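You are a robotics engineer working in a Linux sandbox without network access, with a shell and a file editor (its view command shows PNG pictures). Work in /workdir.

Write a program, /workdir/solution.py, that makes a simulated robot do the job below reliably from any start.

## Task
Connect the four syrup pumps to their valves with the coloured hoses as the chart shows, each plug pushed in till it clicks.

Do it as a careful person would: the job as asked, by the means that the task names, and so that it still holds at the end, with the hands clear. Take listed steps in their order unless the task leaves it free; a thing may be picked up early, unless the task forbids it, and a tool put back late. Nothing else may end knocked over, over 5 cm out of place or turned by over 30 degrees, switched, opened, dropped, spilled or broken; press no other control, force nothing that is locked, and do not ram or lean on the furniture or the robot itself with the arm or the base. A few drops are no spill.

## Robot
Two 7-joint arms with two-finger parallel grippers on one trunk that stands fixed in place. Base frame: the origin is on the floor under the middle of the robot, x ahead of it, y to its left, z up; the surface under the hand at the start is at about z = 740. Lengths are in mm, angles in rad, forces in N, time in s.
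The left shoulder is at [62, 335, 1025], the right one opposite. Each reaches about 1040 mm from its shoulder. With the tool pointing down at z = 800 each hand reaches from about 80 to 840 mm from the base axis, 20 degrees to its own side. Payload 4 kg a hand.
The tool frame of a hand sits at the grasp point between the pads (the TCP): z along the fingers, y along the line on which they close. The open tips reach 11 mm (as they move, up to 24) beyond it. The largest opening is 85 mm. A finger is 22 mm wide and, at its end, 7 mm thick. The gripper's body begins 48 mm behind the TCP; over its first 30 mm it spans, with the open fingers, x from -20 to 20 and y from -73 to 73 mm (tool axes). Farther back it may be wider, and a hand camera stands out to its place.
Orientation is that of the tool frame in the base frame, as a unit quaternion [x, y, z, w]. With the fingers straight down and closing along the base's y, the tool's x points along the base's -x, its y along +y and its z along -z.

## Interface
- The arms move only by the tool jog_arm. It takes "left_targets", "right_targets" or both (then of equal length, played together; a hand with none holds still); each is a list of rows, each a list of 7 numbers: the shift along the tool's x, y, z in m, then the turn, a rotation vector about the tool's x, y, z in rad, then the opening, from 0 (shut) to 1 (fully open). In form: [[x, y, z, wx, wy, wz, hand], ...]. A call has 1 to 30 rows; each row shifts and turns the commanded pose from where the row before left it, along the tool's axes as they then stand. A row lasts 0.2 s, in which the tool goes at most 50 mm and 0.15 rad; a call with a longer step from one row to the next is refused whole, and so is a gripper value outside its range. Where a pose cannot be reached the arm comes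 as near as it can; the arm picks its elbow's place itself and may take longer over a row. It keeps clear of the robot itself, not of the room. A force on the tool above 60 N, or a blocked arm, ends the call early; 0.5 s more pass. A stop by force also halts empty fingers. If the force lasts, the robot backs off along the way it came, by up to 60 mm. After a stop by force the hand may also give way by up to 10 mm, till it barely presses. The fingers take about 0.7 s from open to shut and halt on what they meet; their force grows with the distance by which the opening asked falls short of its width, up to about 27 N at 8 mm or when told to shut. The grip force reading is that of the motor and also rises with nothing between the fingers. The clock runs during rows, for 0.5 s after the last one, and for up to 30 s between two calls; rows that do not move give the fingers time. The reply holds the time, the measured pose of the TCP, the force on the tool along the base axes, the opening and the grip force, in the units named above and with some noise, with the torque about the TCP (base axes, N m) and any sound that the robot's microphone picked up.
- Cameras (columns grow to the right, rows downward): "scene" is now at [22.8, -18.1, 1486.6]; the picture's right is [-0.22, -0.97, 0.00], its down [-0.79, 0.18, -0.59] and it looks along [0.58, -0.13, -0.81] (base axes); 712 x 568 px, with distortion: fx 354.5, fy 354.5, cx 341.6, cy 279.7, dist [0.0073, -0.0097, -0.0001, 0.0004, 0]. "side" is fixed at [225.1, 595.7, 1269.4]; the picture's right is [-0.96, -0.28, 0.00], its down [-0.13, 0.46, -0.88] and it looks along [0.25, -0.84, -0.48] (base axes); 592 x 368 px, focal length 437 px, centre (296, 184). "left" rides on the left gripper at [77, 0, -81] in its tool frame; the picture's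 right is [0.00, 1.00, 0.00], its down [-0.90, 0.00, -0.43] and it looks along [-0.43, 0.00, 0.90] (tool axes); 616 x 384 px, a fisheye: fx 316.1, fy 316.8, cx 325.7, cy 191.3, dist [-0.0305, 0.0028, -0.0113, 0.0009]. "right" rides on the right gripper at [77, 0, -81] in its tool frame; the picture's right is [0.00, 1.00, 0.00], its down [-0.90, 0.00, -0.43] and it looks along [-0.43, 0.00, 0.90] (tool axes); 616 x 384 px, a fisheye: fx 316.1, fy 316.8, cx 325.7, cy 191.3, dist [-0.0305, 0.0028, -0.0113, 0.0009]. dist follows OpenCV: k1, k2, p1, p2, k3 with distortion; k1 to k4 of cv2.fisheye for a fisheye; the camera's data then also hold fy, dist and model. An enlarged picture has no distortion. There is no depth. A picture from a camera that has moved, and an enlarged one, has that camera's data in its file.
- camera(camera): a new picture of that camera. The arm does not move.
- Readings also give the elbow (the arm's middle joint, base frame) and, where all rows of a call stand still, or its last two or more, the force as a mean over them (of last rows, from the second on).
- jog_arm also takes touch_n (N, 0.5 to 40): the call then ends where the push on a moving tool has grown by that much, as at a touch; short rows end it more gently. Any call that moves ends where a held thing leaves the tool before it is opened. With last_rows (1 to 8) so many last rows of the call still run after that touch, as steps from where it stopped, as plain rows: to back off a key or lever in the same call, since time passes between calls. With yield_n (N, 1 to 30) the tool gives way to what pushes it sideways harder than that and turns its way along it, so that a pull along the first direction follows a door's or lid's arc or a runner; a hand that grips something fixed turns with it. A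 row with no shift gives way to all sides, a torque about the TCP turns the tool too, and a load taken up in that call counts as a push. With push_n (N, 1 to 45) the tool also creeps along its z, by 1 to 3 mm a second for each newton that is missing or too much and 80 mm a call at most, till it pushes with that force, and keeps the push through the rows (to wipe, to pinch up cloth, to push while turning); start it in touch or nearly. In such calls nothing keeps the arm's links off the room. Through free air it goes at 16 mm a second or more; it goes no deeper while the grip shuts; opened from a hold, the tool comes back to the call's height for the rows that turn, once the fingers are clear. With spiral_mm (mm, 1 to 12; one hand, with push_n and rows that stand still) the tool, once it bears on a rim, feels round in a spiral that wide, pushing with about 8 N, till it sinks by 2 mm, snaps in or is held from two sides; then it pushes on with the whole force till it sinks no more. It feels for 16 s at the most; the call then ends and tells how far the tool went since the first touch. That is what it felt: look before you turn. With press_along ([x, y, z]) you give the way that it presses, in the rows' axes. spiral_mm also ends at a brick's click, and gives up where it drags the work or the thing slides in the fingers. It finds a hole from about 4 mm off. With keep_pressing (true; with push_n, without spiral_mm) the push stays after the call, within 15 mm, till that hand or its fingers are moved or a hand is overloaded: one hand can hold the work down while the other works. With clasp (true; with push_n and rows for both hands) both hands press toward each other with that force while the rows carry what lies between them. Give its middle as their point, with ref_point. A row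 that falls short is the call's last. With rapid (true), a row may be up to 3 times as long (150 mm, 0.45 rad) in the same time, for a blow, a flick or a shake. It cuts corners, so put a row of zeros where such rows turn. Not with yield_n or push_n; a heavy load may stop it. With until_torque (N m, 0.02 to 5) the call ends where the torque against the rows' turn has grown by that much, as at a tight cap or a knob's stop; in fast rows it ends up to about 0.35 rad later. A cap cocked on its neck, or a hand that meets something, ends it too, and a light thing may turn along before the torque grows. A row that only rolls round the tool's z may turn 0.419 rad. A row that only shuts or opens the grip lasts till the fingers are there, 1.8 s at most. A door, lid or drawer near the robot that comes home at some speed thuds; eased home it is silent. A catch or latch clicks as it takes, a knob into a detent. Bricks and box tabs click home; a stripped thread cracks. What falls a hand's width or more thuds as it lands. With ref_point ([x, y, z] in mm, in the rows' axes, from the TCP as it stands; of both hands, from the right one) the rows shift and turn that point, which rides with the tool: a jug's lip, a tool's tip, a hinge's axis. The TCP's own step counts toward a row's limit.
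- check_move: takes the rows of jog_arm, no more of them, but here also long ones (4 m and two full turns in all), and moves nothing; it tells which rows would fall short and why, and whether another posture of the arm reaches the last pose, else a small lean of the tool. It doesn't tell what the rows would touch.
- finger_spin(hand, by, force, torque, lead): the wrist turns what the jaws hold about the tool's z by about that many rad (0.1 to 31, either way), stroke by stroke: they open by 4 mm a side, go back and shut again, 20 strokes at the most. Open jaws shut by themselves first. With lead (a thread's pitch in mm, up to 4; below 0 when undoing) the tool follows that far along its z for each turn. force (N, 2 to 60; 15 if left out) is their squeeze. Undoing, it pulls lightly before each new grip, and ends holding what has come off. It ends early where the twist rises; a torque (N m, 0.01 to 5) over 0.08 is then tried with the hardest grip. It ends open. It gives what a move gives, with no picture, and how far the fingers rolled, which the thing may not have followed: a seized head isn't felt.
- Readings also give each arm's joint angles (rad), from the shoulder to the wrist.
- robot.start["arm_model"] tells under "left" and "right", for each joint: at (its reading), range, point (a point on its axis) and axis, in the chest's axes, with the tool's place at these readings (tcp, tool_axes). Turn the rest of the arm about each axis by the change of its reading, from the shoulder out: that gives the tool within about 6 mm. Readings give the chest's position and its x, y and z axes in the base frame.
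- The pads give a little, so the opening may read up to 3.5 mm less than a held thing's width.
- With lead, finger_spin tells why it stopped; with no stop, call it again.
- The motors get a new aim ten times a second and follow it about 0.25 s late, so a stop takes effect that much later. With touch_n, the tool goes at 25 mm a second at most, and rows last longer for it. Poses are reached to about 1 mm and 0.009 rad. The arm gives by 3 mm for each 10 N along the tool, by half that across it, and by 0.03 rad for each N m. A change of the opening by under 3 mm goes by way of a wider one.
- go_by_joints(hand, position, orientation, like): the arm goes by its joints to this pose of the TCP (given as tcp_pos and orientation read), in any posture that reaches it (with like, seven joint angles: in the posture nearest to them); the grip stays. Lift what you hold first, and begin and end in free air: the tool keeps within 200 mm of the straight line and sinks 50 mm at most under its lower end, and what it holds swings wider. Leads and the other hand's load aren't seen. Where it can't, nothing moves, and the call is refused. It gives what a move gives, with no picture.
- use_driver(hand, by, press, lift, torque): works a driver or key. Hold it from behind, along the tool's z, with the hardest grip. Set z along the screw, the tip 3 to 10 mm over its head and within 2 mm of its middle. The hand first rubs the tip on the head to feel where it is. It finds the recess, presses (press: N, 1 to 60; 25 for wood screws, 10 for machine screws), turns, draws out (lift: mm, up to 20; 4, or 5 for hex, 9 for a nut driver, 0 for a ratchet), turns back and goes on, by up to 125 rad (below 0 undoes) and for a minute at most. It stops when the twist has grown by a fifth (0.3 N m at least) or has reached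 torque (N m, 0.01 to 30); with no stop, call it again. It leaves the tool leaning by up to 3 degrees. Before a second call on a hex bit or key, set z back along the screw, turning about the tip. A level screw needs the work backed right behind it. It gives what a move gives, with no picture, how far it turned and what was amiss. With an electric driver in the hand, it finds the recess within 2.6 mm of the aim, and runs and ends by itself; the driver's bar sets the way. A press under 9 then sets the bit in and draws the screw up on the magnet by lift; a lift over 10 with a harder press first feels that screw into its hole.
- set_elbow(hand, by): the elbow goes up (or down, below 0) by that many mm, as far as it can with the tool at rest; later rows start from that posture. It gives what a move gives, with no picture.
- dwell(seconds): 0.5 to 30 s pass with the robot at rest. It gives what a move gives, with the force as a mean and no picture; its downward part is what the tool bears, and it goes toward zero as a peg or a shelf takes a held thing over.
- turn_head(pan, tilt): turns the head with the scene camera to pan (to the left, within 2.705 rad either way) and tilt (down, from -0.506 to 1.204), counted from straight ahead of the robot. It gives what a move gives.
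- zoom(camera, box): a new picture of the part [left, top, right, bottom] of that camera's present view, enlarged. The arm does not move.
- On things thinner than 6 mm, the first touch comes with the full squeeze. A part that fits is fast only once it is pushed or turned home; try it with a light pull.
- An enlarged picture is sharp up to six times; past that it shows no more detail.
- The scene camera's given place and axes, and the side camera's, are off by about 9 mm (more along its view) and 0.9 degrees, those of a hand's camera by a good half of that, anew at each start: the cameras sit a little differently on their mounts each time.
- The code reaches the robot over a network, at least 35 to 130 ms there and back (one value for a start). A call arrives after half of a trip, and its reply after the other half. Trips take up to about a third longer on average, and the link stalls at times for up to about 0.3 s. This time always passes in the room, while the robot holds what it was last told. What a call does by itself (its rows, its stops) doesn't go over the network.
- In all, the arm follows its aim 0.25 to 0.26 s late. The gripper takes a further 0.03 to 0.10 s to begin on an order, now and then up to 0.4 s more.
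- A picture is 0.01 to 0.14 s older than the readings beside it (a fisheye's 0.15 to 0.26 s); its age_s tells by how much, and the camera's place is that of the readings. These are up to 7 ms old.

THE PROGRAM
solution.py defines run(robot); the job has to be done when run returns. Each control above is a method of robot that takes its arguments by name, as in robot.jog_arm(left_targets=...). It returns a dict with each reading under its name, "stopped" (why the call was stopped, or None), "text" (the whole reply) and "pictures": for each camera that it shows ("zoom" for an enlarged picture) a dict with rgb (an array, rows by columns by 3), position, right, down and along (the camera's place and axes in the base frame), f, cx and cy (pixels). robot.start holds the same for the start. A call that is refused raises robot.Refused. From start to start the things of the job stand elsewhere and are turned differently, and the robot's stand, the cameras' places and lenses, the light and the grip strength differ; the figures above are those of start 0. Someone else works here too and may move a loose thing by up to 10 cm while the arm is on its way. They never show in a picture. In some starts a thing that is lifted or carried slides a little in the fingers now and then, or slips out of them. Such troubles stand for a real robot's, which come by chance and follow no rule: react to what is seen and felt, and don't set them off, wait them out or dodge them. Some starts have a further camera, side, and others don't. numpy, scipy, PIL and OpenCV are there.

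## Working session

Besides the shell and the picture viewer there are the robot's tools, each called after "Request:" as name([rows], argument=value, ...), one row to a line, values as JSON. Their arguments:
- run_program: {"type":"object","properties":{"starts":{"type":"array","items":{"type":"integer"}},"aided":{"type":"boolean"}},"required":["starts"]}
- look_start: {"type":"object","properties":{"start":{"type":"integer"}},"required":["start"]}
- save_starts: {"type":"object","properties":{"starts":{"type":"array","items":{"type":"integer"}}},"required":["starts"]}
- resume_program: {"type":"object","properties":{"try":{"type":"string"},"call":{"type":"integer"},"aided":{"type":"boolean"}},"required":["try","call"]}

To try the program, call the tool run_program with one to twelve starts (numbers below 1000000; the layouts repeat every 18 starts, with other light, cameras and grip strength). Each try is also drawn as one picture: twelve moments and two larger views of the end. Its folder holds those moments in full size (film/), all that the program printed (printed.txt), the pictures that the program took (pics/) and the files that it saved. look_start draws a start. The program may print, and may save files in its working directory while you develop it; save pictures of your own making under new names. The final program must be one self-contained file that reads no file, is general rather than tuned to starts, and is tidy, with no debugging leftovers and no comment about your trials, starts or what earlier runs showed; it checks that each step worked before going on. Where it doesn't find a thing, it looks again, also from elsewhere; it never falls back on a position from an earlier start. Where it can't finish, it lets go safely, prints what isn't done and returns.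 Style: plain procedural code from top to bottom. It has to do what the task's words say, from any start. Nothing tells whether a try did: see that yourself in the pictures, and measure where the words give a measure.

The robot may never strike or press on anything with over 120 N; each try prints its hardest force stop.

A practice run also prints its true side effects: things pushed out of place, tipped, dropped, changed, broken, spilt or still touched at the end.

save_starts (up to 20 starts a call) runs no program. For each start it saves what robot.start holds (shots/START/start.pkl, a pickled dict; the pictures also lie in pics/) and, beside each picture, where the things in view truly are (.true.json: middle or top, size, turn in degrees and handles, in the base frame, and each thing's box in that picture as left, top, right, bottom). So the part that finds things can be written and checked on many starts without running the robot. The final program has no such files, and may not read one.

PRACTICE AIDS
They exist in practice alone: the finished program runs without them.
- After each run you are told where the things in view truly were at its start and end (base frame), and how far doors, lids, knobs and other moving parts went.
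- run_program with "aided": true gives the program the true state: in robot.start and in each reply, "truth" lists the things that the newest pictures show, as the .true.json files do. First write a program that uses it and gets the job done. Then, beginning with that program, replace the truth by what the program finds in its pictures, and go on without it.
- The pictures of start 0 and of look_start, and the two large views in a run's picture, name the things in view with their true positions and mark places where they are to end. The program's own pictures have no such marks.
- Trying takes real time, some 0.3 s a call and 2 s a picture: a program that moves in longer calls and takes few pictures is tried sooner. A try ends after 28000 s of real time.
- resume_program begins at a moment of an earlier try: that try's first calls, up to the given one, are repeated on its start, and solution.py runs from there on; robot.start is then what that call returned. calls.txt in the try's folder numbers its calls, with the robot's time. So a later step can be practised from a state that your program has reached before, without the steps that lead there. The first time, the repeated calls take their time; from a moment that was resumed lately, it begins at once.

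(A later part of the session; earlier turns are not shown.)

View /workdir/v/m0.png

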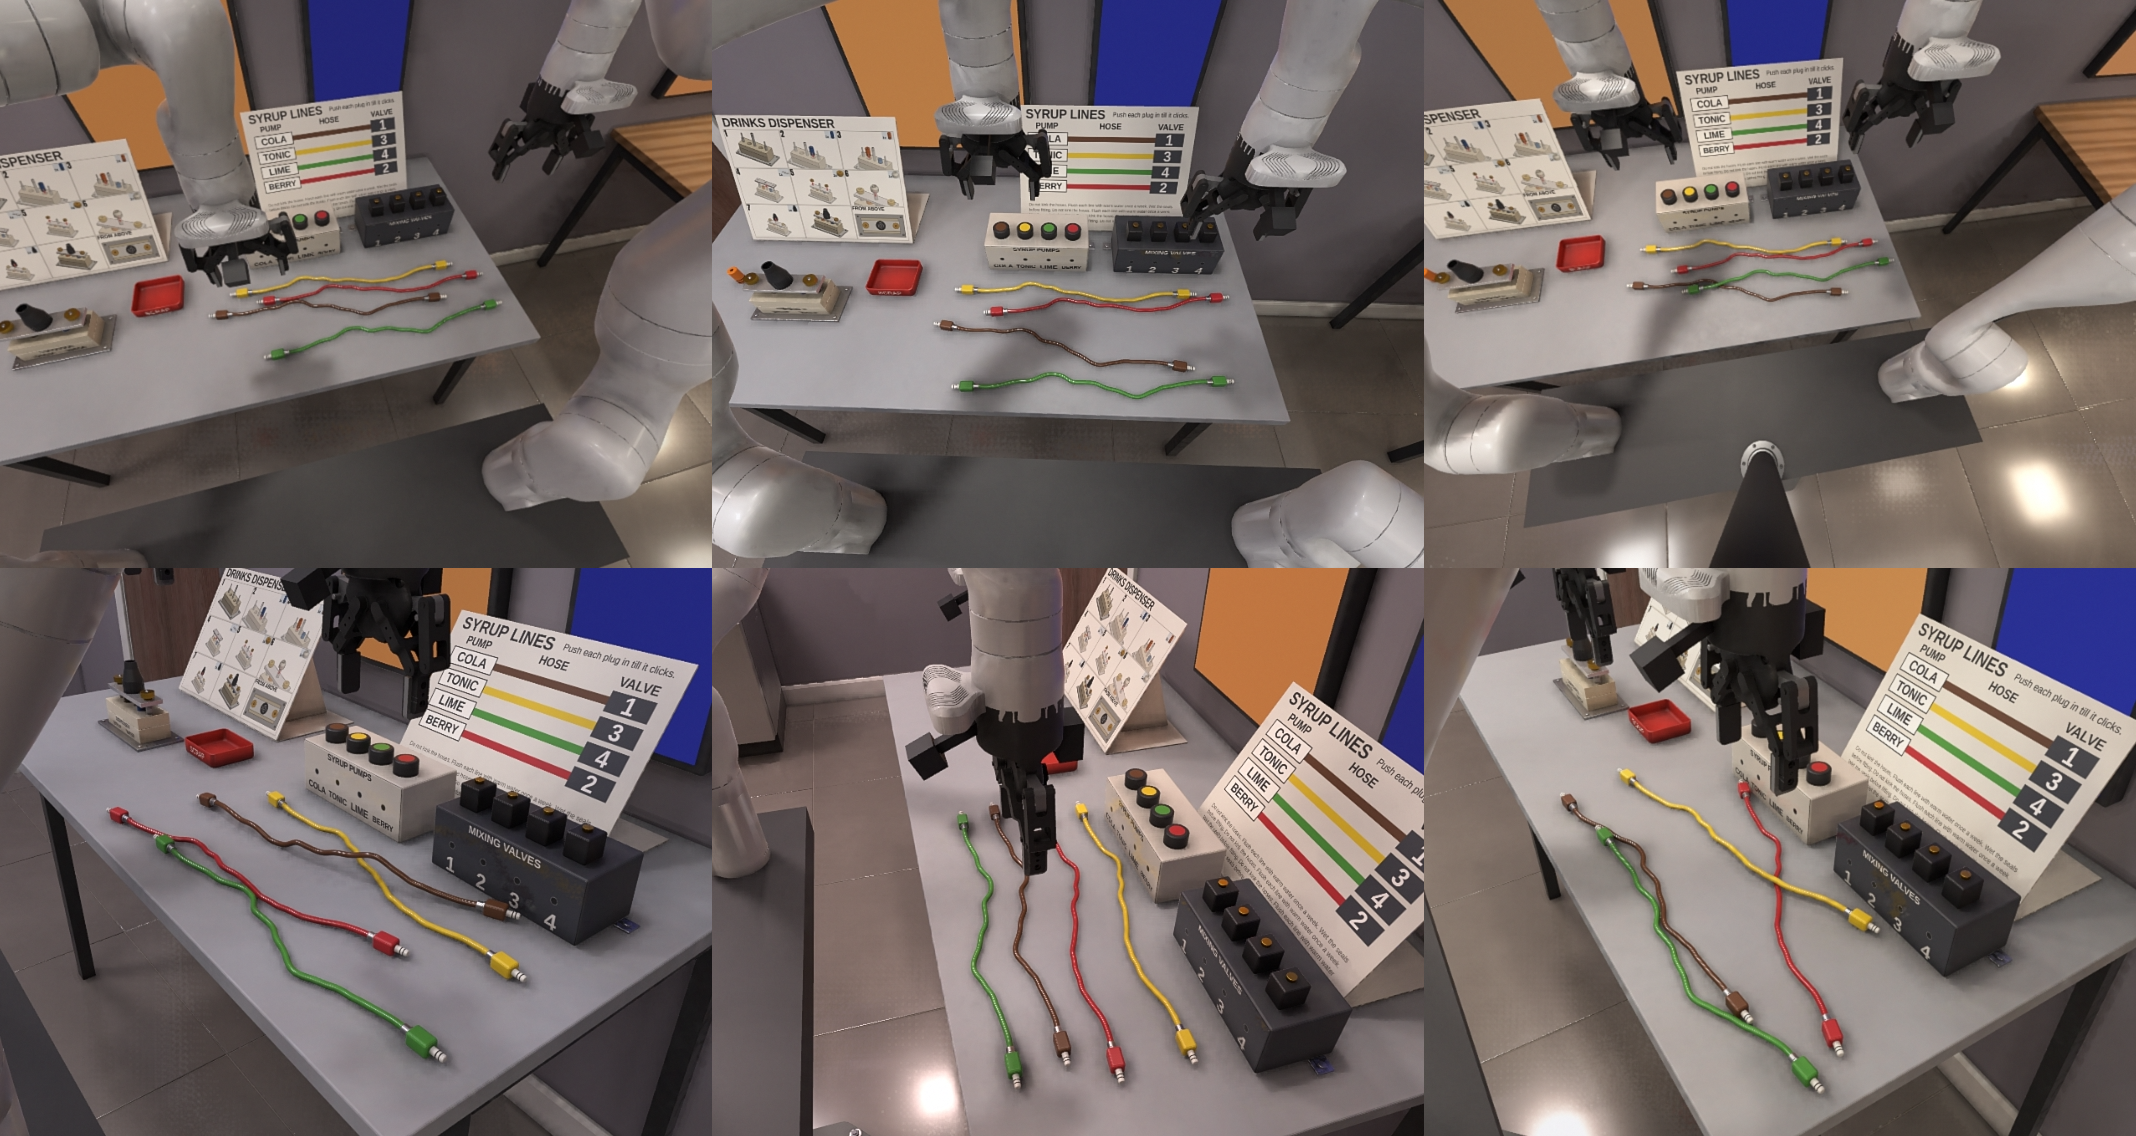

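View /workdir/v/m1.png

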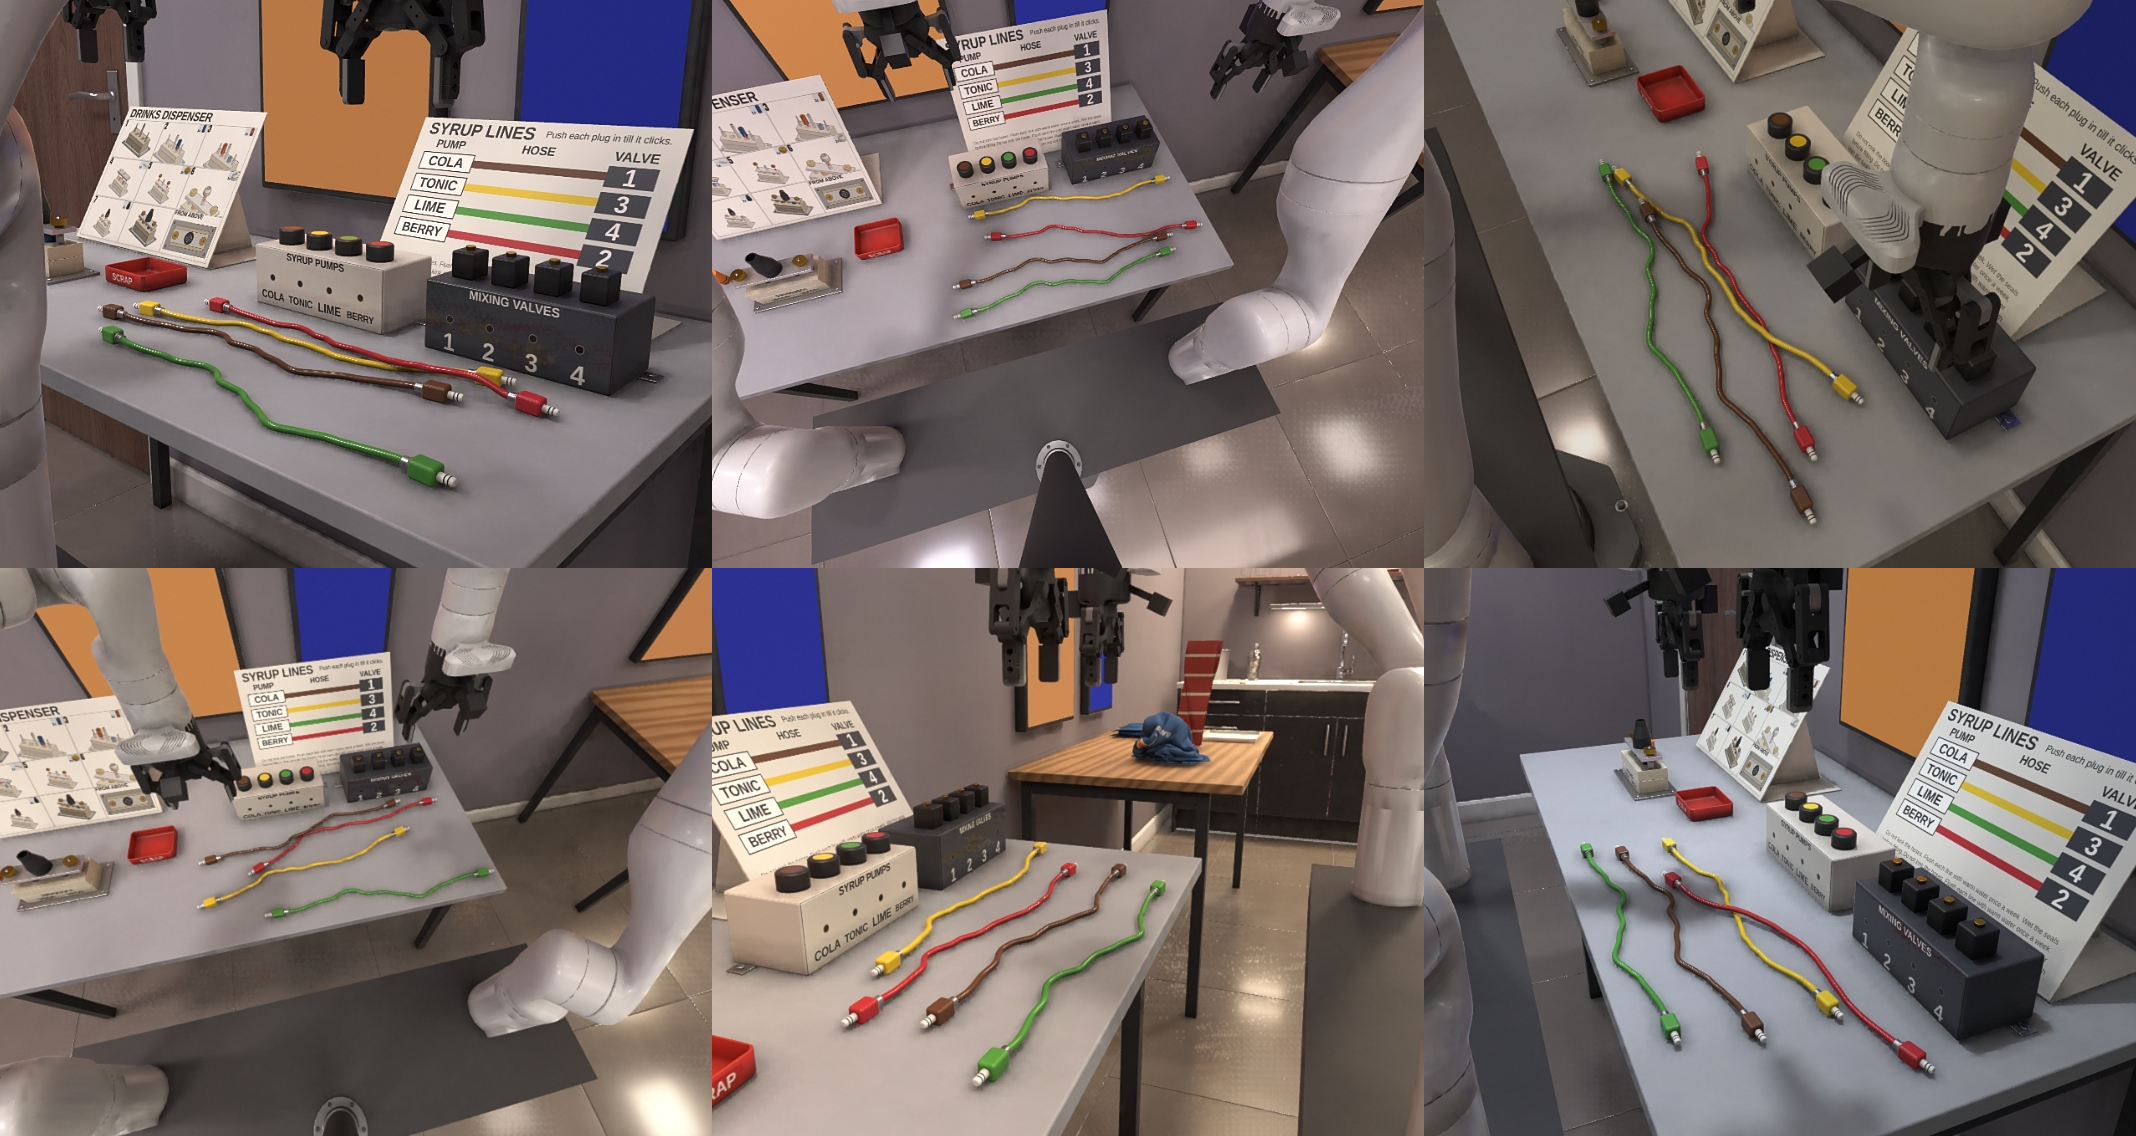

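View /workdir/v/m2.png

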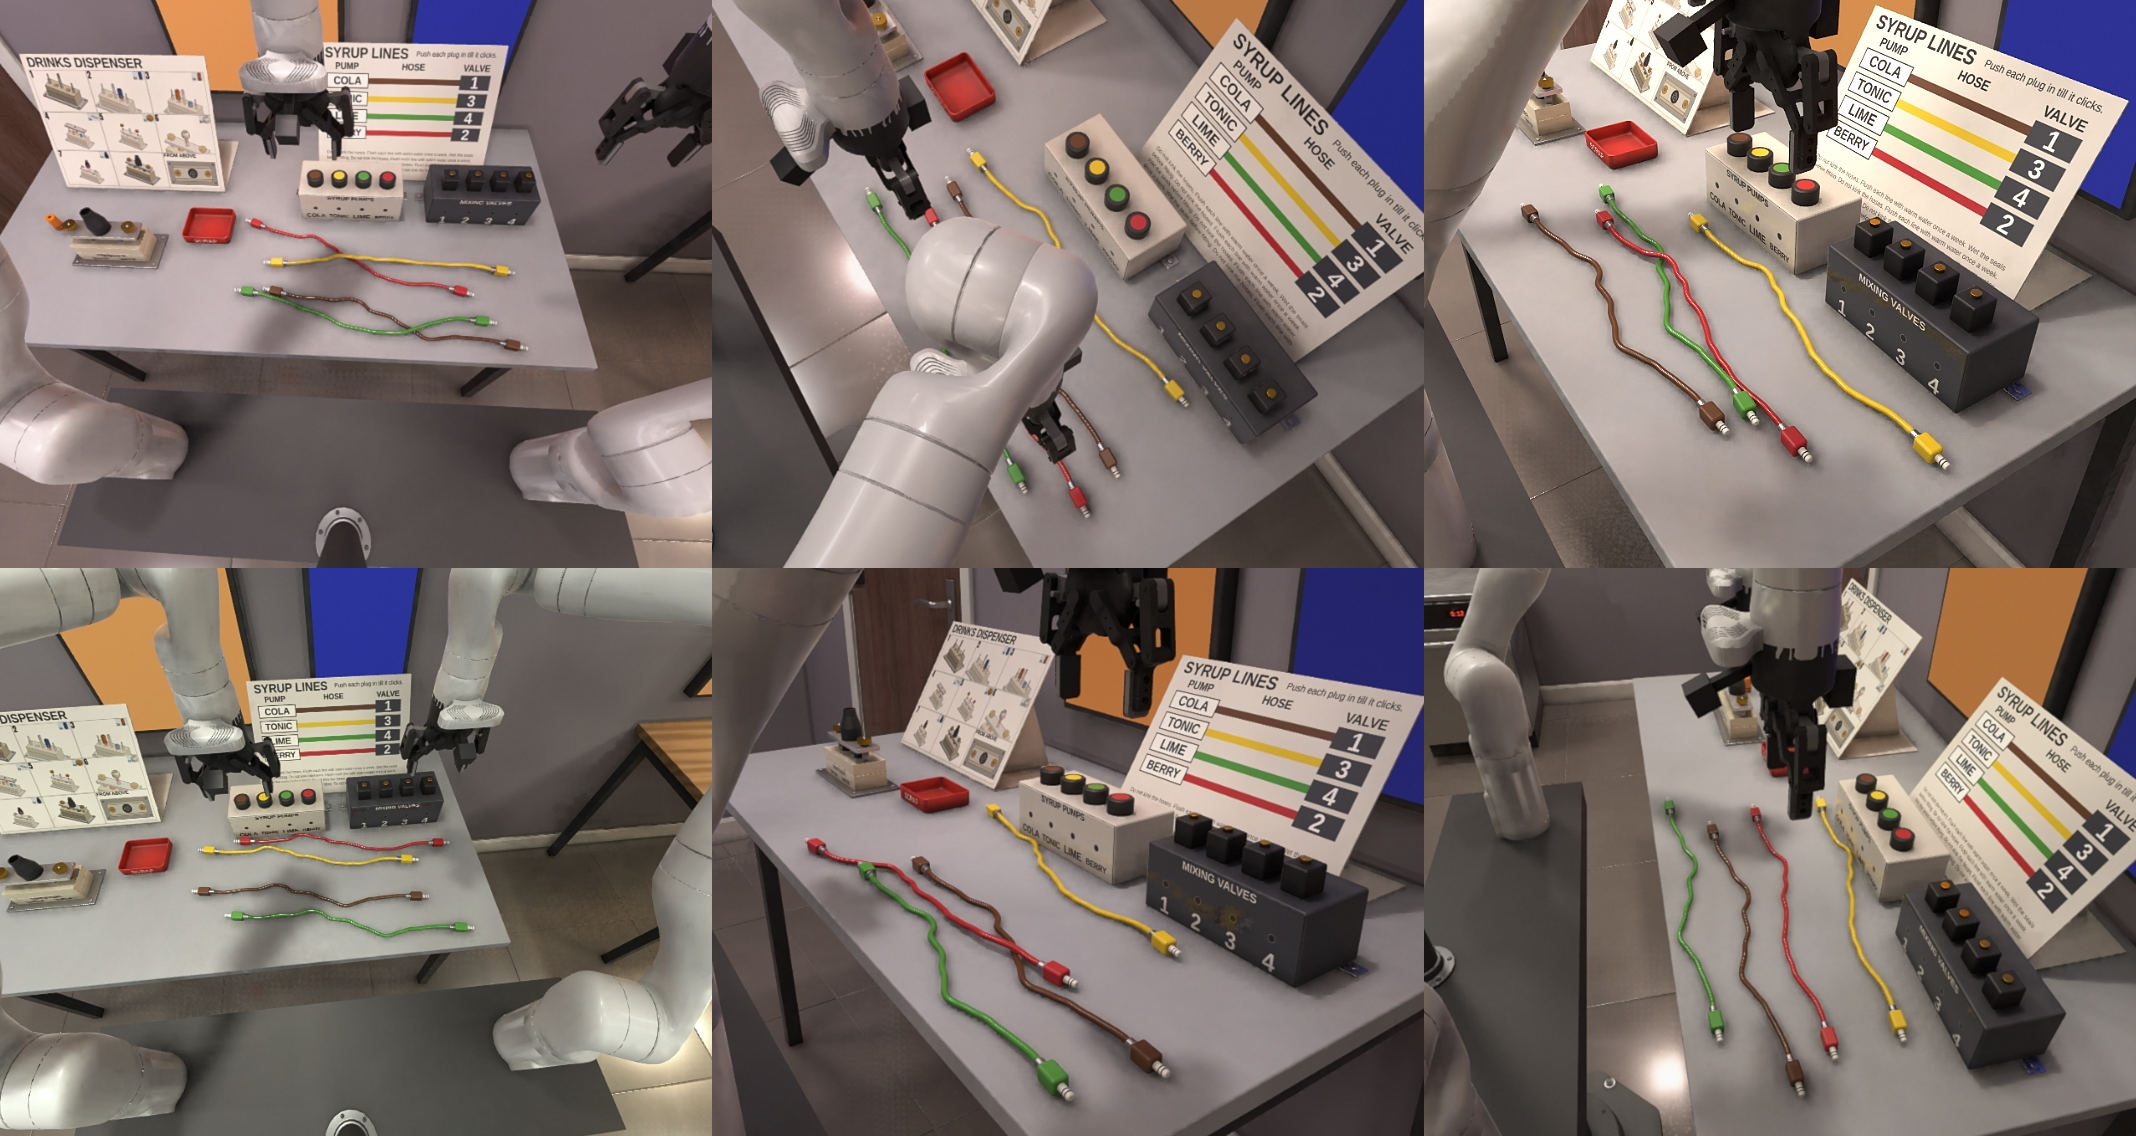

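```bash
cd /workdir; python3 -c "
import pickle,json,glob,numpy as np
np.set_printoptions(precision=2,suppress=True)
for i in range(18):
    s=pickle.load(open(f'shots/{i}/start.pkl','rb'))
    print(i,'L',s['left_tcp_pos'],s['left_orientation'],'R',s['right_tcp_pos'],s['right_orientation'],'chest',s['chest position'],s.get('head pan, tilt'), list(s['pictures']))
    print('   scene',s['pictures']['scene']['position'],s['pictures']['scene']['f'],'hand',s['pictures']['left']['f'],s['pictures']['left']['cx'],s['pictures']['left']['cy'],s['pictures']['left']['rgb'].shape,s['pictures']['left'].get('model'), s['pictures']['left']['position']-s['left_tcp_pos'],s['pictures']['left']['along'])
    T={}
    for f in glob.glob(f'shots/{i}/pics/*.true.json'):
        for t in json.load(open(f))['things']:
            T[(t['name'],tuple(t.get('centre',t.get('top',[]))))]=t
    print('   ',' | '.join(f\"{k[0][:-5]} {[int(x) for x in k[1]]} {t.get('yaw'):.0f} {t.get('tilt')}\" for k,t in sorted(T.items()) if 'plug' in k[0]))
    o=[k for k in T if 'plug' not in k[0] and 'hose' not in k[0]]
    if o: print(o)
"
```

```text
0 L [374.6, 36.0, 1053.0] [0.0, 1.0, 0.0, 0.0] R [452.9, -433.6, 1089.1] [0.0, 1.0, 0.0, 0.001] chest [-0.2, 0.0, 1024.8] [-0.225, 0.939] ['scene', 'right', 'left', 'side']
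   scene [  22.8  -18.1 1486.6] 354.5 hand 316.1 325.7 191.3 (384, 616, 3) fisheye [-77.   0.  81.] [ 0.43 -0.   -0.9 ]
    brown [445, -350, 749] 172 90 | brown [515, 163, 749] -8 90 | green [385, 48, 749] 1 90 | green [396, -470, 749] -179 90 | red [487, -465, 749] 175 90 | red [528, 51, 749] -5 90 | yellow [535, -404, 749] 177 90 | yellow [566, 113, 749] -3 90
1 L [450.1, 93.8, 1115.5] [0.0, 1.0, 0.0, 0.0] R [399.0, -228.3, 1095.2] [0.0, 1.0, 0.0, 0.001] chest [0.0, 0.0, 1024.9] [0.033, 0.937] ['scene', 'right', 'left', 'side']
   scene [  24.9    2.7 1486.7] 386.0 hand 316.1 325.7 191.3 (384, 616, 3) fisheye [-77.   -0.3  80.7] [ 0.43  0.   -0.9 ]
    brown [346, -251, 749] 171 90 | brown [428, 261, 749] -9 90 | green [290, 194, 749] 3 90 | green [317, -323, 749] -177 90 | red [465, 155, 749] 6 90 | red [519, -360, 749] -174 90 | yellow [524, 231, 749] 0 90 | yellow [526, -287, 749] -180 90
2 L [443.1, 122.7, 1090.0] [0.0, 1.0, 0.0, 0.0] R [378.7, -260.6, 1129.3] [0.0, 1.0, 0.0, 0.0] chest [-0.1, -0.1, 1024.9] [-0.164, 1.124] ['scene', 'right', 'left', 'side']
   scene [  10.1  -10.9 1473. ] 308.3 hand 316.1 325.7 191.3 (384, 616, 3) fisheye [-76.9   0.1  81.4] [ 0.43 -0.   -0.9 ]
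    brown [288, -250, 749] 169 90 | brown [385, 259, 749] -11 90 | green [350, 121, 750] 2 86 | green [355, -397, 749] -180 90 | red [413, 146, 749] 1 90 | red [419, -372, 749] -179 90 | yellow [433, -288, 749] 175 90 | yellow [489, 226, 749] -7 90
[('scrap tray', (500.0, 400.0, 754.0))]
3 L [438.5, 138.0, 1111.2] [0.0, 1.0, 0.0, 0.0] R [488.9, -237.7, 1046.1] [0.0, 1.0, 0.0, 0.001] chest [0.1, 0.1, 1024.8] None ['scene', 'right', 'left', 'side']
   scene [  78.7 -726.7 1252.1] 714.8 hand 316.1 325.7 191.3 (384, 616, 3) fisheye [-76.8   0.   81.1] [ 0.43  0.   -0.9 ]
    brown [529, 227, 750] -85 82 | brown [668, -271, 749] 115 90 | green [414, 137, 749] 3 90 | green [441, -380, 749] -177 90 | red [395, 261, 749] 13 90 | red [516, -243, 749] -167 90 | yellow [592, -350, 749] 177 90 | yellow [620, 167, 749] -3 90
4 L [530.5, 334.7, 1028.0] [-0.001, 1.0, 0.0, 0.001] R [442.2, -125.5, 1061.4] [0.0, 1.0, 0.0, 0.0] chest [0.0, -0.0, 1024.9] None ['scene', 'right', 'left', 'side']
   scene [ 329.8 -612.6 1451.1] 633.0 hand 316.1 325.7 191.3 (384, 616, 3) fisheye [-77.   0.  81.] [ 0.43  0.   -0.9 ]
    brown [476, -171, 749] 178 90 | brown [498, 347, 749] -2 90 | green [411, -183, 749] 177 90 | green [437, 334, 749] -3 90 | red [532, -210, 749] 174 90 | red [587, 305, 749] -6 90 | yellow [626, -210, 749] 177 90 | yellow [653, 307, 749] -3 90
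[('scrap tray', (650.0, 500.0, 754.0)), ('thumb nut', (580.0, 636.0, 832.0)), ('water valve', (580.0, 668.0, 795.0)), ('clamp plate', (580.0, 700.0, 820.0))]
5 L [448.3, 101.2, 1059.6] [0.0, 1.0, 0.0, 0.0] R [459.2, -291.6, 1099.9] [0.0, 1.0, 0.0, 0.001] chest [0.0, 0.1, 1024.8] None ['scene', 'right', 'left', 'side']
   scene [ 195.6 -722.9 1405.4] 688.4 hand 316.1 325.7 191.3 (384, 616, 3) fisheye [-76.8   0.2  80.8] [ 0.43  0.   -0.9 ]
    brown [410, 238, 749] 4 90 | brown [447, -279, 749] -176 90 | green [428, 122, 749] 4 90 | green [466, -395, 749] -175 91 | red [517, -369, 749] 164 90 | red [679, 123, 749] -19 90 | yellow [522, 261, 749] 10 90 | yellow [660, -240, 750] -163 87
6 L [448.1, 102.3, 1091.4] [-0.001, 1.0, 0.0, 0.0] R [450.9, -303.4, 1054.0] [0.0, 1.0, 0.0, 0.0] chest [0.1, 0.0, 1024.9] None ['scene', 'right', 'left', 'side']
   scene [ -82.3 -709.2 1067.2] 785.9 hand 316.1 325.7 191.3 (384, 616, 3) fisheye [-76.6  -0.2  81.4] [ 0.43 -0.   -0.9 ]
    brown [502, 228, 749] 7 90 | brown [566, -286, 749] -173 90 | green [417, -377, 749] 177 90 | green [446, 141, 749] -3 90 | red [600, -375, 749] 180 87 | red [623, 145, 749] 1 90 | yellow [545, 204, 749] 10 90 | yellow [638, -306, 749] -168 90
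7 L [540.1, 60.6, 1121.1] [0.0, 1.0, 0.0, 0.0] R [494.9, -519.0, 1033.2] [0.0, 1.0, 0.0, 0.001] chest [-0.1, -0.2, 1024.8] [-0.267, 1.161] ['scene', 'right', 'left', 'side']
   scene [   5.7  -16.9 1470.6] 325.8 hand 316.1 325.7 191.3 (384, 616, 3) fisheye [-76.9   0.   81.2] [ 0.43  0.   -0.9 ]
    brown [364, -400, 749] 180 90 | brown [368, 118, 749] 0 90 | green [295, 128, 749] 3 90 | green [321, -389, 749] -177 90 | red [374, -486, 749] 168 90 | red [481, 21, 749] -12 90 | yellow [537, -468, 749] 178 90 | yellow [556, 50, 749] -2 90
[('scrap tray', (550.0, 300.0, 754.0))]
8 L [539.3, 66.4, 1105.5] [0.0, 1.0, 0.0, 0.0] R [478.2, -405.4, 1065.6] [0.0, 1.0, 0.0, 0.001] chest [0.1, -0.1, 1024.9] None ['scene', 'right', 'left', 'side']
   scene [ 211.2 -660.2 1549.4] 726.3 hand 316.1 325.7 191.3 (384, 616, 3) fisheye [-77.    0.   81.4] [ 0.43  0.   -0.9 ]
    brown [397, -406, 749] 179 90 | brown [408, 112, 749] 0 90 | green [333, -292, 749] 175 90 | green [382, 224, 749] -5 90 | red [435, -342, 751] -4 96 | red [526, 168, 751] 166 95 | yellow [400, 201, 749] 12 90 | yellow [519, -302, 750] -163 86
9 L [442.2, 126.0, 1051.0] [0.0, 1.0, 0.0, 0.0] R [465.8, -280.0, 1096.7] [0.0, 1.0, 0.0, 0.0] chest [-0.0, 0.2, 1024.8] [-0.234, 0.981] ['scene', 'right', 'left', 'side']
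   scene [  19.9  -18.1 1483.4] 333.5 hand 316.1 325.7 191.3 (384, 616, 3) fisheye [-76.9  -0.1  81. ] [ 0.43 -0.   -0.9 ]
    brown [523, 215, 750] -171 92 | brown [608, -297, 750] 11 93 | green [344, -452, 749] 180 90 | green [346, 66, 749] 0 90 | red [472, 98, 749] 24 90 | red [594, -401, 749] -177 90 | yellow [405, 217, 749] 11 90 | yellow [509, -291, 749] -168 90
[('scrap tray', (600.0, 350.0, 754.0)), ('thumb nut', (530.0, 486.0, 832.0))]
10 L [450.6, 91.1, 1072.6] [0.0, 1.0, 0.001, 0.002] R [480.4, -254.2, 1056.1] [0.0, 1.0, 0.0, 0.001] chest [0.1, -0.0, 1024.7] None ['scene', 'right', 'left', 'side']
   scene [ 181.5  754.7 1097.7] 685.9 hand 316.1 325.7 191.3 (384, 616, 3) fisheye [-77.2   0.1  81. ] [ 0.43  0.   -0.9 ]
    brown [457, -297, 749] 175 90 | brown [505, 219, 749] -5 90 | green [379, -233, 749] 176 90 | green [417, 283, 749] -4 90 | red [535, -273, 749] 175 90 | red [578, 244, 749] -5 90 | yellow [616, 142, 749] 1 90 | yellow [627, -376, 749] -179 90
11 L [428.7, 165.9, 1072.1] [0.0, 1.0, 0.0, 0.0] R [408.7, -210.2, 1133.8] [0.0, 1.0, 0.0, 0.0] chest [0.0, -0.1, 1024.9] None ['scene', 'right', 'left', 'side']
   scene [ 147.6 -775.6 1264.4] 693.8 hand 316.1 325.7 191.3 (384, 616, 3) fisheye [-76.8   0.   81. ] [ 0.43  0.   -0.9 ]
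    brown [349, 305, 749] 4 90 | brown [386, -211, 749] -176 90 | green [295, 341, 749] 0 90 | green [299, -178, 749] -180 90 | red [400, 178, 749] 14 90 | red [528, -324, 749] -166 90 | yellow [432, 306, 749] 6 90 | yellow [484, -210, 749] -174 90
[('scrap tray', (550.0, 450.0, 754.0))]
12 L [452.6, 80.5, 1079.0] [-0.001, 1.0, -0.001, 0.0] R [406.4, -361.3, 1126.2] [0.0, 1.0, 0.0, 0.001] chest [0.1, -0.2, 1024.8] [0.049, 1.068] ['scene', 'right', 'left', 'side']
   scene [  15.4    3.5 1476.8] 364.8 hand 316.1 325.7 191.3 (384, 616, 3) fisheye [-76.8  -0.2  81. ] [ 0.43 -0.   -0.9 ]
    brown [280, -332, 749] 168 90 | brown [384, 175, 749] -12 90 | green [331, -279, 749] 174 90 | green [380, 237, 749] -6 90 | red [398, -241, 749] 164 90 | red [567, 247, 749] -21 90 | yellow [454, -338, 750] 85 84 | yellow [455, 183, 750] -87 94
[('scrap tray', (550.0, 350.0, 754.0))]
13 L [441.3, 128.8, 1114.8] [0.0, 1.0, 0.0, 0.002] R [436.4, -144.4, 1090.3] [0.0, 1.0, 0.0, 0.0] chest [-0.1, -0.1, 1024.7] None ['scene', 'right', 'left', 'side']
   scene [ 383.4 -260.8 1758.8] 671.4 hand 316.1 325.7 191.3 (384, 616, 3) fisheye [-77.4   0.1  80.9] [ 0.43  0.   -0.9 ]
    brown [513, -232, 749] 177 90 | brown [541, 286, 749] -3 90 | green [389, -179, 749] 177 90 | green [417, 339, 749] -3 90 | red [447, -253, 749] 176 90 | red [484, 263, 749] -4 90 | yellow [602, 313, 749] 6 90 | yellow [655, -202, 749] -174 90
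14 L [541.7, 42.3, 1081.2] [-0.001, 1.0, 0.0, 0.0] R [422.7, -341.9, 1067.8] [0.0, 1.0, 0.0, 0.001] chest [0.0, -0.0, 1024.8] None ['scene', 'right', 'left', 'side']
   scene [  77.8 -837.4 1372.9] 785.9 hand 316.1 325.7 191.3 (384, 616, 3) fisheye [-79.    0.1  79.9] [ 0.43 -0.   -0.9 ]
    brown [343, 184, 749] 2 90 | brown [363, -333, 749] -178 90 | green [400, -339, 749] 173 90 | green [464, 175, 749] -7 90 | red [416, -410, 749] 178 90 | red [429, 108, 749] -1 90 | yellow [527, -493, 749] 178 90 | yellow [542, 25, 749] -2 90
[('scrap tray', (550.0, 300.0, 754.0))]
15 L [439.6, 135.1, 1072.3] [0.0, 1.0, 0.0, 0.0] R [496.8, -220.1, 1037.8] [-0.001, 1.0, 0.0, 0.0] chest [-0.0, 0.0, 1024.7] [-0.096, 0.97] ['scene', 'right', 'left', 'side']
   scene [  22.3   -7.6 1484.1] 350.4 hand 316.1 325.7 191.3 (384, 616, 3) fisheye [-77.1  -0.2  80.9] [ 0.43  0.   -0.9 ]
    brown [372, -211, 749] 173 90 | brown [438, 303, 749] -7 90 | green [286, -293, 749] 171 90 | green [366, 219, 749] -9 90 | red [518, -301, 749] 174 90 | red [576, 213, 749] -5 90 | yellow [476, -210, 749] 171 90 | yellow [555, 303, 749] -10 90
16 L [367.9, 78.6, 1135.9] [0.0, 1.0, 0.0, 0.0] R [436.6, -323.8, 1059.5] [0.0, 1.0, 0.0, 0.001] chest [0.0, -0.0, 1024.8] None ['scene', 'right', 'left', 'side']
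   scene [  40.2 -825.2 1182.2] 744.6 hand 316.1 325.7 191.3 (384, 616, 3) fisheye [-76.8  -0.3  81.2] [ 0.43 -0.   -0.9 ]
    brown [429, -422, 749] 178 90 | brown [448, 96, 749] -2 90 | green [344, -398, 749] 176 90 | green [377, 119, 749] -4 90 | red [346, 245, 751] 12 94 | red [443, -263, 749] -170 89 | yellow [582, -279, 749] 172 90 | yellow [651, 234, 749] -8 90
17 L [490.6, 233.8, 1038.0] [0.0, 1.0, 0.0, 0.0] R [429.0, -165.3, 1107.1] [0.0, 1.0, 0.0, 0.0] chest [0.0, -0.1, 1024.8] None ['scene', 'right', 'left', 'side']
   scene [ 285.8 -643.7 1431.5] 597.4 hand 316.1 325.7 191.3 (384, 616, 3) fisheye [-77.   -0.2  80.8] [ 0.43 -0.   -0.9 ]
    brown [402, 237, 749] 3 90 | brown [425, -281, 749] -177 90 | green [332, 330, 749] 1 90 | green [342, -188, 749] -179 90 | red [481, -244, 749] 179 90 | red [492, 274, 749] -1 90 | yellow [577, -239, 749] 175 90 | yellow [626, 278, 749] -6 90
[('scrap tray', (600.0, 450.0, 754.0)), ('thumb nut', (530.0, 586.0, 832.0))]
```

```bash
cd /workdir; python3 -c "
from PIL import Image
W=Image.new('RGB',(616*3,384*3))
for i in range(9):
    im=Image.open(f'shots/{i*2}/pics/000_{\"left\" if i%2 else \"right\"}.png')
    W.paste(im,((i%3)*616,(i//3)*384))
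W.save(f'v/h.png')
"
```

```text
(no output)
```

View /workdir/v/h.png

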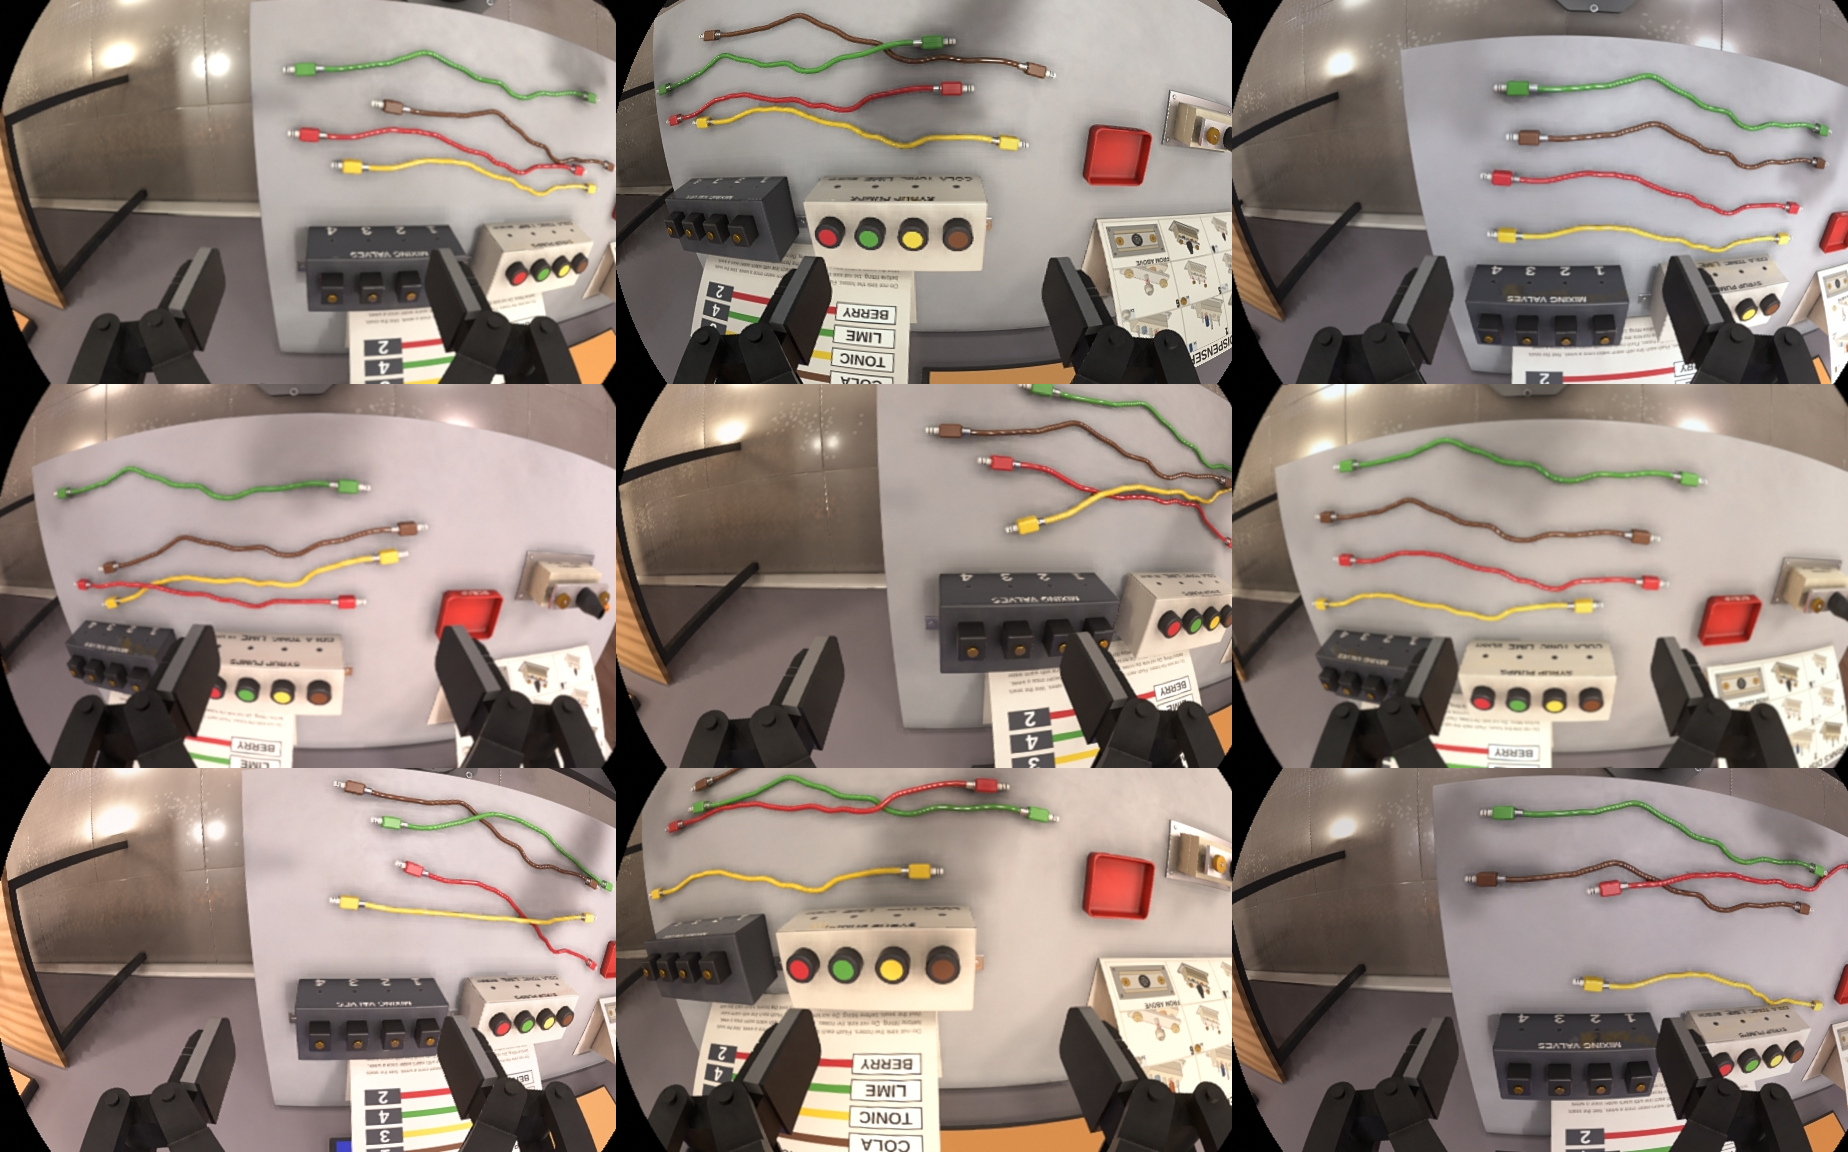

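```bash
cd /workdir; cat > base.py <<'EOF'
import numpy as np, cv2, pickle, time
from scipy.spatial.transform import Rotation as Rot
np.set_printoptions(precision=2, suppress=True, linewidth=160)
S = {}
def note(r):
    S['r'] = r
    return r
def pose(hand):
    r = S['r']
    return np.array(r[hand + '_tcp_pos'], float), Rot.from_quat(r[hand + '_orientation']).as_matrix()
def down(yaw, pitch=0.0):
    """yaw: heading of tool -x; pitch>0: fingers lean forward"""
    return (Rot.from_euler('z', yaw) * Rot.from_euler('y', np.pi - pitch)).as_matrix()
def rows_to(p0, R0, p1, R1, grip, n=None, step=45., turn=0.14):
    rv = Rot.from_matrix(R0.T @ R1).as_rotvec()
    if n is None:
        n = int(max(1, np.ceil(np.linalg.norm(p1 - p0) / step), np.ceil(np.linalg.norm(rv) / turn)))
    rows = []; R = R0
    for i in range(n):
        d = R.T @ (p1 - p0) / n / 1000
        rows.append([*map(float, d), *map(float, rv / n), float(grip)])
        R = R @ Rot.from_rotvec(rv / n).as_matrix()
    return rows
def move(robot, hand, p, R, grip, step=45., **kw):
    p0, R0 = pose(hand)
    rows = rows_to(p0, R0, np.array(p, float), R, grip, step=step)
    t = time.time()
    for i in range(0, len(rows), 30):
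        r = note(robot.jog_arm(**{hand + '_targets': rows[i:i + 30]}, **kw))
    p1, R1 = pose(hand)
    print(hand, 'to', np.array(p), 'got', p1, 'rot err', np.round(Rot.from_matrix(R.T @ R1).as_rotvec(), 4).tolist(), 'stop', r['stopped'], 'F', r[hand + '_wrist_force'], 'w', r[hand+'_grip_width'], 'q', r[hand + '_joint angles'], 'clock', r['clock'], list(r.get('pictures', {})))
    return r
EOF
cat base.py > solution.py; cat >> solution.py <<'EOF'
def run(robot):
    note(robot.start)
    print([a for a in dir(robot) if not a.startswith('_')])
    r = move(robot, 'left', [520, 30, 860], down(0, 0.6), 1)
    print(r['text'])
    r = robot.camera(camera='left'); print(r['text'])
    r = robot.zoom(camera='left', box=[170, 60, 470, 260]); print(r['text'])
    print({k:v for k,v in r['pictures']['zoom'].items() if k!='rgb'}, r['pictures']['zoom']['rgb'].shape)
    r = move(robot, 'left', [520, -130, 950], down(0, 0.9), 1)
    r = robot.camera(camera='left')
    r = robot.zoom(camera='left', box=[200, 100, 450, 300])
    r = move(robot, 'left', [400, 200, 1000], down(0, 0), 1)
    r = move(robot, 'right', [520, -260, 860], down(0, 0.6), 1)
    r = robot.camera(camera='right')
    r = robot.zoom(camera='right', box=[170, 60, 470, 260])
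    r = move(robot, 'left', [385, 48, 820], down(np.pi/2, 0), 1)
    r = robot.camera(camera='left')
    r = robot.zoom(camera='left', box=[250, 100, 400, 250])
    p0, R0 = pose('right')
    r = robot.check_move(right_targets=rows_to(p0, R0, np.array([396,-470,820.]), down(-np.pi/2), 1)); print(r['text'])
EOF
```

```text
(no output)
```

Request:
run_program(starts=[0])

```text
start 0: the program ran to its end; ended at 13 s after 14 calls; force stops 0; side effects: none; picture: runs/002_start0/film.png
truly, at the start (base frame, mm): brown hose middle [480.0, -94.0, 745.0]; brown plug middle [515.0, 163.0, 749.0], turned -8.0 degrees; brown plug middle [445.0, -350.0, 749.0], turned 172.0 degrees; yellow hose middle [550.0, -146.0, 745.0]; yellow plug middle [566.0, 113.0, 749.0], turned -3.0 degrees; yellow plug middle [535.0, -404.0, 749.0], turned 177.0 degrees; green hose middle [391.0, -211.0, 745.0]; green plug middle [385.0, 48.0, 749.0], turned 1.0 degrees; green plug middle [396.0, -470.0, 749.0], turned -179.0 degrees; red hose middle [508.0, -207.0, 745.0]; red plug middle [528.0, 51.0, 749.0], turned -5.0 degrees; red plug middle [487.0, -465.0, 749.0], turned 175.0 degrees
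truly, at the end (base frame, mm): brown hose middle [480.0, -94.0, 745.0]; brown plug middle [515.0, 163.0, 749.0], turned -8.0 degrees; brown plug middle [445.0, -350.0, 749.0], turned 172.0 degrees; yellow hose middle [550.0, -146.0, 745.0]; yellow plug middle [566.0, 113.0, 749.0], turned -3.0 degrees; yellow plug middle [535.0, -404.0, 749.0], turned 177.0 degrees; green hose middle [391.0, -211.0, 745.0]; green plug middle [385.0, 48.0, 749.0], turned 1.0 degrees; green plug middle [396.0, -470.0, 749.0], turned -179.0 degrees; red hose middle [508.0, -207.0, 745.0]; red plug middle [528.0, 51.0, 749.0], turned -5.0 degrees; red plug middle [487.0, -465.0, 749.0], turned 175.0 degrees; scrap tray middle [600.0, 300.0, 754.0], turned -90.0 degrees; hose chart middle [868.0, -181.0, 873.0], turned -89.0 degrees; thumb nut middle [530.0, 436.0, 832.0], turned -90.0 degrees
['Refused', 'start']
left to [520  30 860] got [519.6  31.6 860.5] rot err [0.0019, 0.0052, -0.0006] stop None F [0.4, 0.3, 0.6] w 85.1 q [0.937, 0.59, 0.192, 1.95, 1.065, 0.353, 1.374] clock 2.1 []
clock: 2.1
left_tcp_pos: [519.6, 31.6, 860.5]
left_orientation: [0.0, 0.956, -0.001, 0.293]
left_wrist_force: [0.4, 0.3, 0.6]
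left_moment: [0.0, 0.03, -0.03]
left_grip_width: 85.1
left_grasp_force: 0.0
left_joint angles: [0.937, 0.59, 0.192, 1.95, 1.065, 0.353, 1.374]
left_elbow: [203.5, 145.4, 1374.0]
right_tcp_pos: [453.0, -433.6, 1089.0]
right_orientation: [0.0, 1.0, -0.001, 0.0]
right_wrist_force: [0.0, 0.2, 0.0]
right_moment: [0.04, 0.02, 0.01]
right_grip_width: 85.2
right_grasp_force: 0.0
right_joint angles: [0.489, 0.311, 1.042, 1.487, -0.267, 1.496, -2.59]
right_elbow: [182.1, -276.8, 1426.8]
left joints allow a turn about the tool's z of: [1.92, -6.283]
chest position: [-0.2, 0.0, 1024.8]
chest axes: [[1.0, 0.0, 0.0], [0.0, 1.0, 0.0], [0.0, 0.0, 1.0]]
head pan, tilt: [-0.225, 0.939]
taken
1.74 times; it has an f, cx and cy of its own
{'position': array([409.8,  31.7, 884.3]), 'right': array([ 0.,  1., -0.]), 'down': array([0.51, 0.  , 0.86]), 'along': array([ 0.86, -0.  , -0.51]), 'f': 551.3, 'cx': 322.0, 'cy': 376.4, 'age_s': 0.224} (616, 616, 3)
left to [ 520 -130  950] got [ 520.8 -132.1  949.3] rot err [-0.0027, -0.0005, -0.0009] stop None F [0.2, 0.5, -0.4] w 85.1 q [1.265, 0.709, 0.225, 1.576, 1.084, 0.745, 1.222] clock 4.0 []
left to [ 400  200 1000] got [399.5 200.2 996.9] rot err [0.004, -0.01, 0.006] stop None F [-0.2, 0.3, 0.4] w 85.1 q [0.262, 0.183, -0.119, 1.824, 0.024, 1.126, 2.758] clock 6.6 []
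right to [ 520 -260  860] got [ 519.4 -257.8  859.5] rot err [-0.0006, 0.0052, -0.0019] stop None F [-0.1, 0.0, 0.0] w 85.2 q [0.084, 0.445, -0.204, 2.318, -0.841, -0.298, -2.494] clock 9.7 []
left to [385  48 820] got [387.1  47.7 820.9] rot err [-0.0014, -0.0014, -0.0028] stop None F [0.2, -0.1, -1.0] w 85.1 q [0.845, 0.592, 0.194, 1.874, -0.169, 0.693, 1.018] clock 13.1 []
every row is in reach
```

```bash
cd /workdir; ls -R runs/002_start0 | head -60; cat runs/002_start0/calls.txt | cut -c1-200; cat runs/002_start0/pics/*zoom.json
```

```text
runs/002_start0:
calls.txt
film
film.png
pics
printed.txt
solution.py

runs/002_start0/film:
00_0s.png
01_0s.png
02_7s.png
03_7s.png
04_7s.png
05_7s.png
06_13s.png
07_13s.png
08_13s.png
09_13s.png
10_13s.png
11_13s.png

runs/002_start0/pics:
000_left.json
000_left.png
000_right.json
000_right.png
000_scene.json
000_scene.png
000_side.json
000_side.png
002_left.json
002_left.png
003_zoom.json
003_zoom.png
005_left.json
005_left.png
006_zoom.json
006_zoom.png
010_right.json
010_right.png
011_zoom.json
011_zoom.png
014_left.json
014_left.png
015_zoom.json
015_zoom.png
1 2.1 s jog_arm
2 2.2 s camera
3 2.3 s zoom
4 4.0 s jog_arm
5 4.1 s camera
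6 4.2 s zoom
7 6.6 s jog_arm
8 9.7 s jog_arm
9 9.8 s camera
10 9.9 s zoom
11 13.1 s jog_arm
12 13.2 s camera
13 13.3 s zoom
14 13.4 s check_move
{"position": [409.8, 31.7, 884.3], "right": [0.0031, 1.0, -0.0023], "down": [0.5062, 0.0003, 0.8624], "along": [0.8624, -0.0038, -0.5062], "f": 551.3, "cx": 322.0, "cy": 376.4, "age_s": 0.224}{"position": [409.1, -132.4, 938.6], "right": [-0.002, 1.0, -0.0014], "down": [0.2217, 0.0018, 0.9751], "along": [0.9751, 0.0017, -0.2217], "f": 699.2, "cx": 309.7, "cy": 284.8, "age_s": 0.212}{"position": [409.9, -258.0, 883.6], "right": [-0.0035, 1.0, -0.0003], "down": [0.5067, 0.0021, 0.8621], "along": [0.8621, 0.0028, -0.5067], "f": 551.3, "cx": 322.0, "cy": 376.4, "age_s": 0.218}{"position": [386.9, -29.0, 901.5], "right": [-1.0, -0.0027, 0.0017], "down": [-0.0016, 0.9024, 0.4311], "along": [-0.0027, 0.4311, -0.9024], "f": 1232.1, "cx": 310.8, "cy": 376.9, "age_s": 0.222}
```

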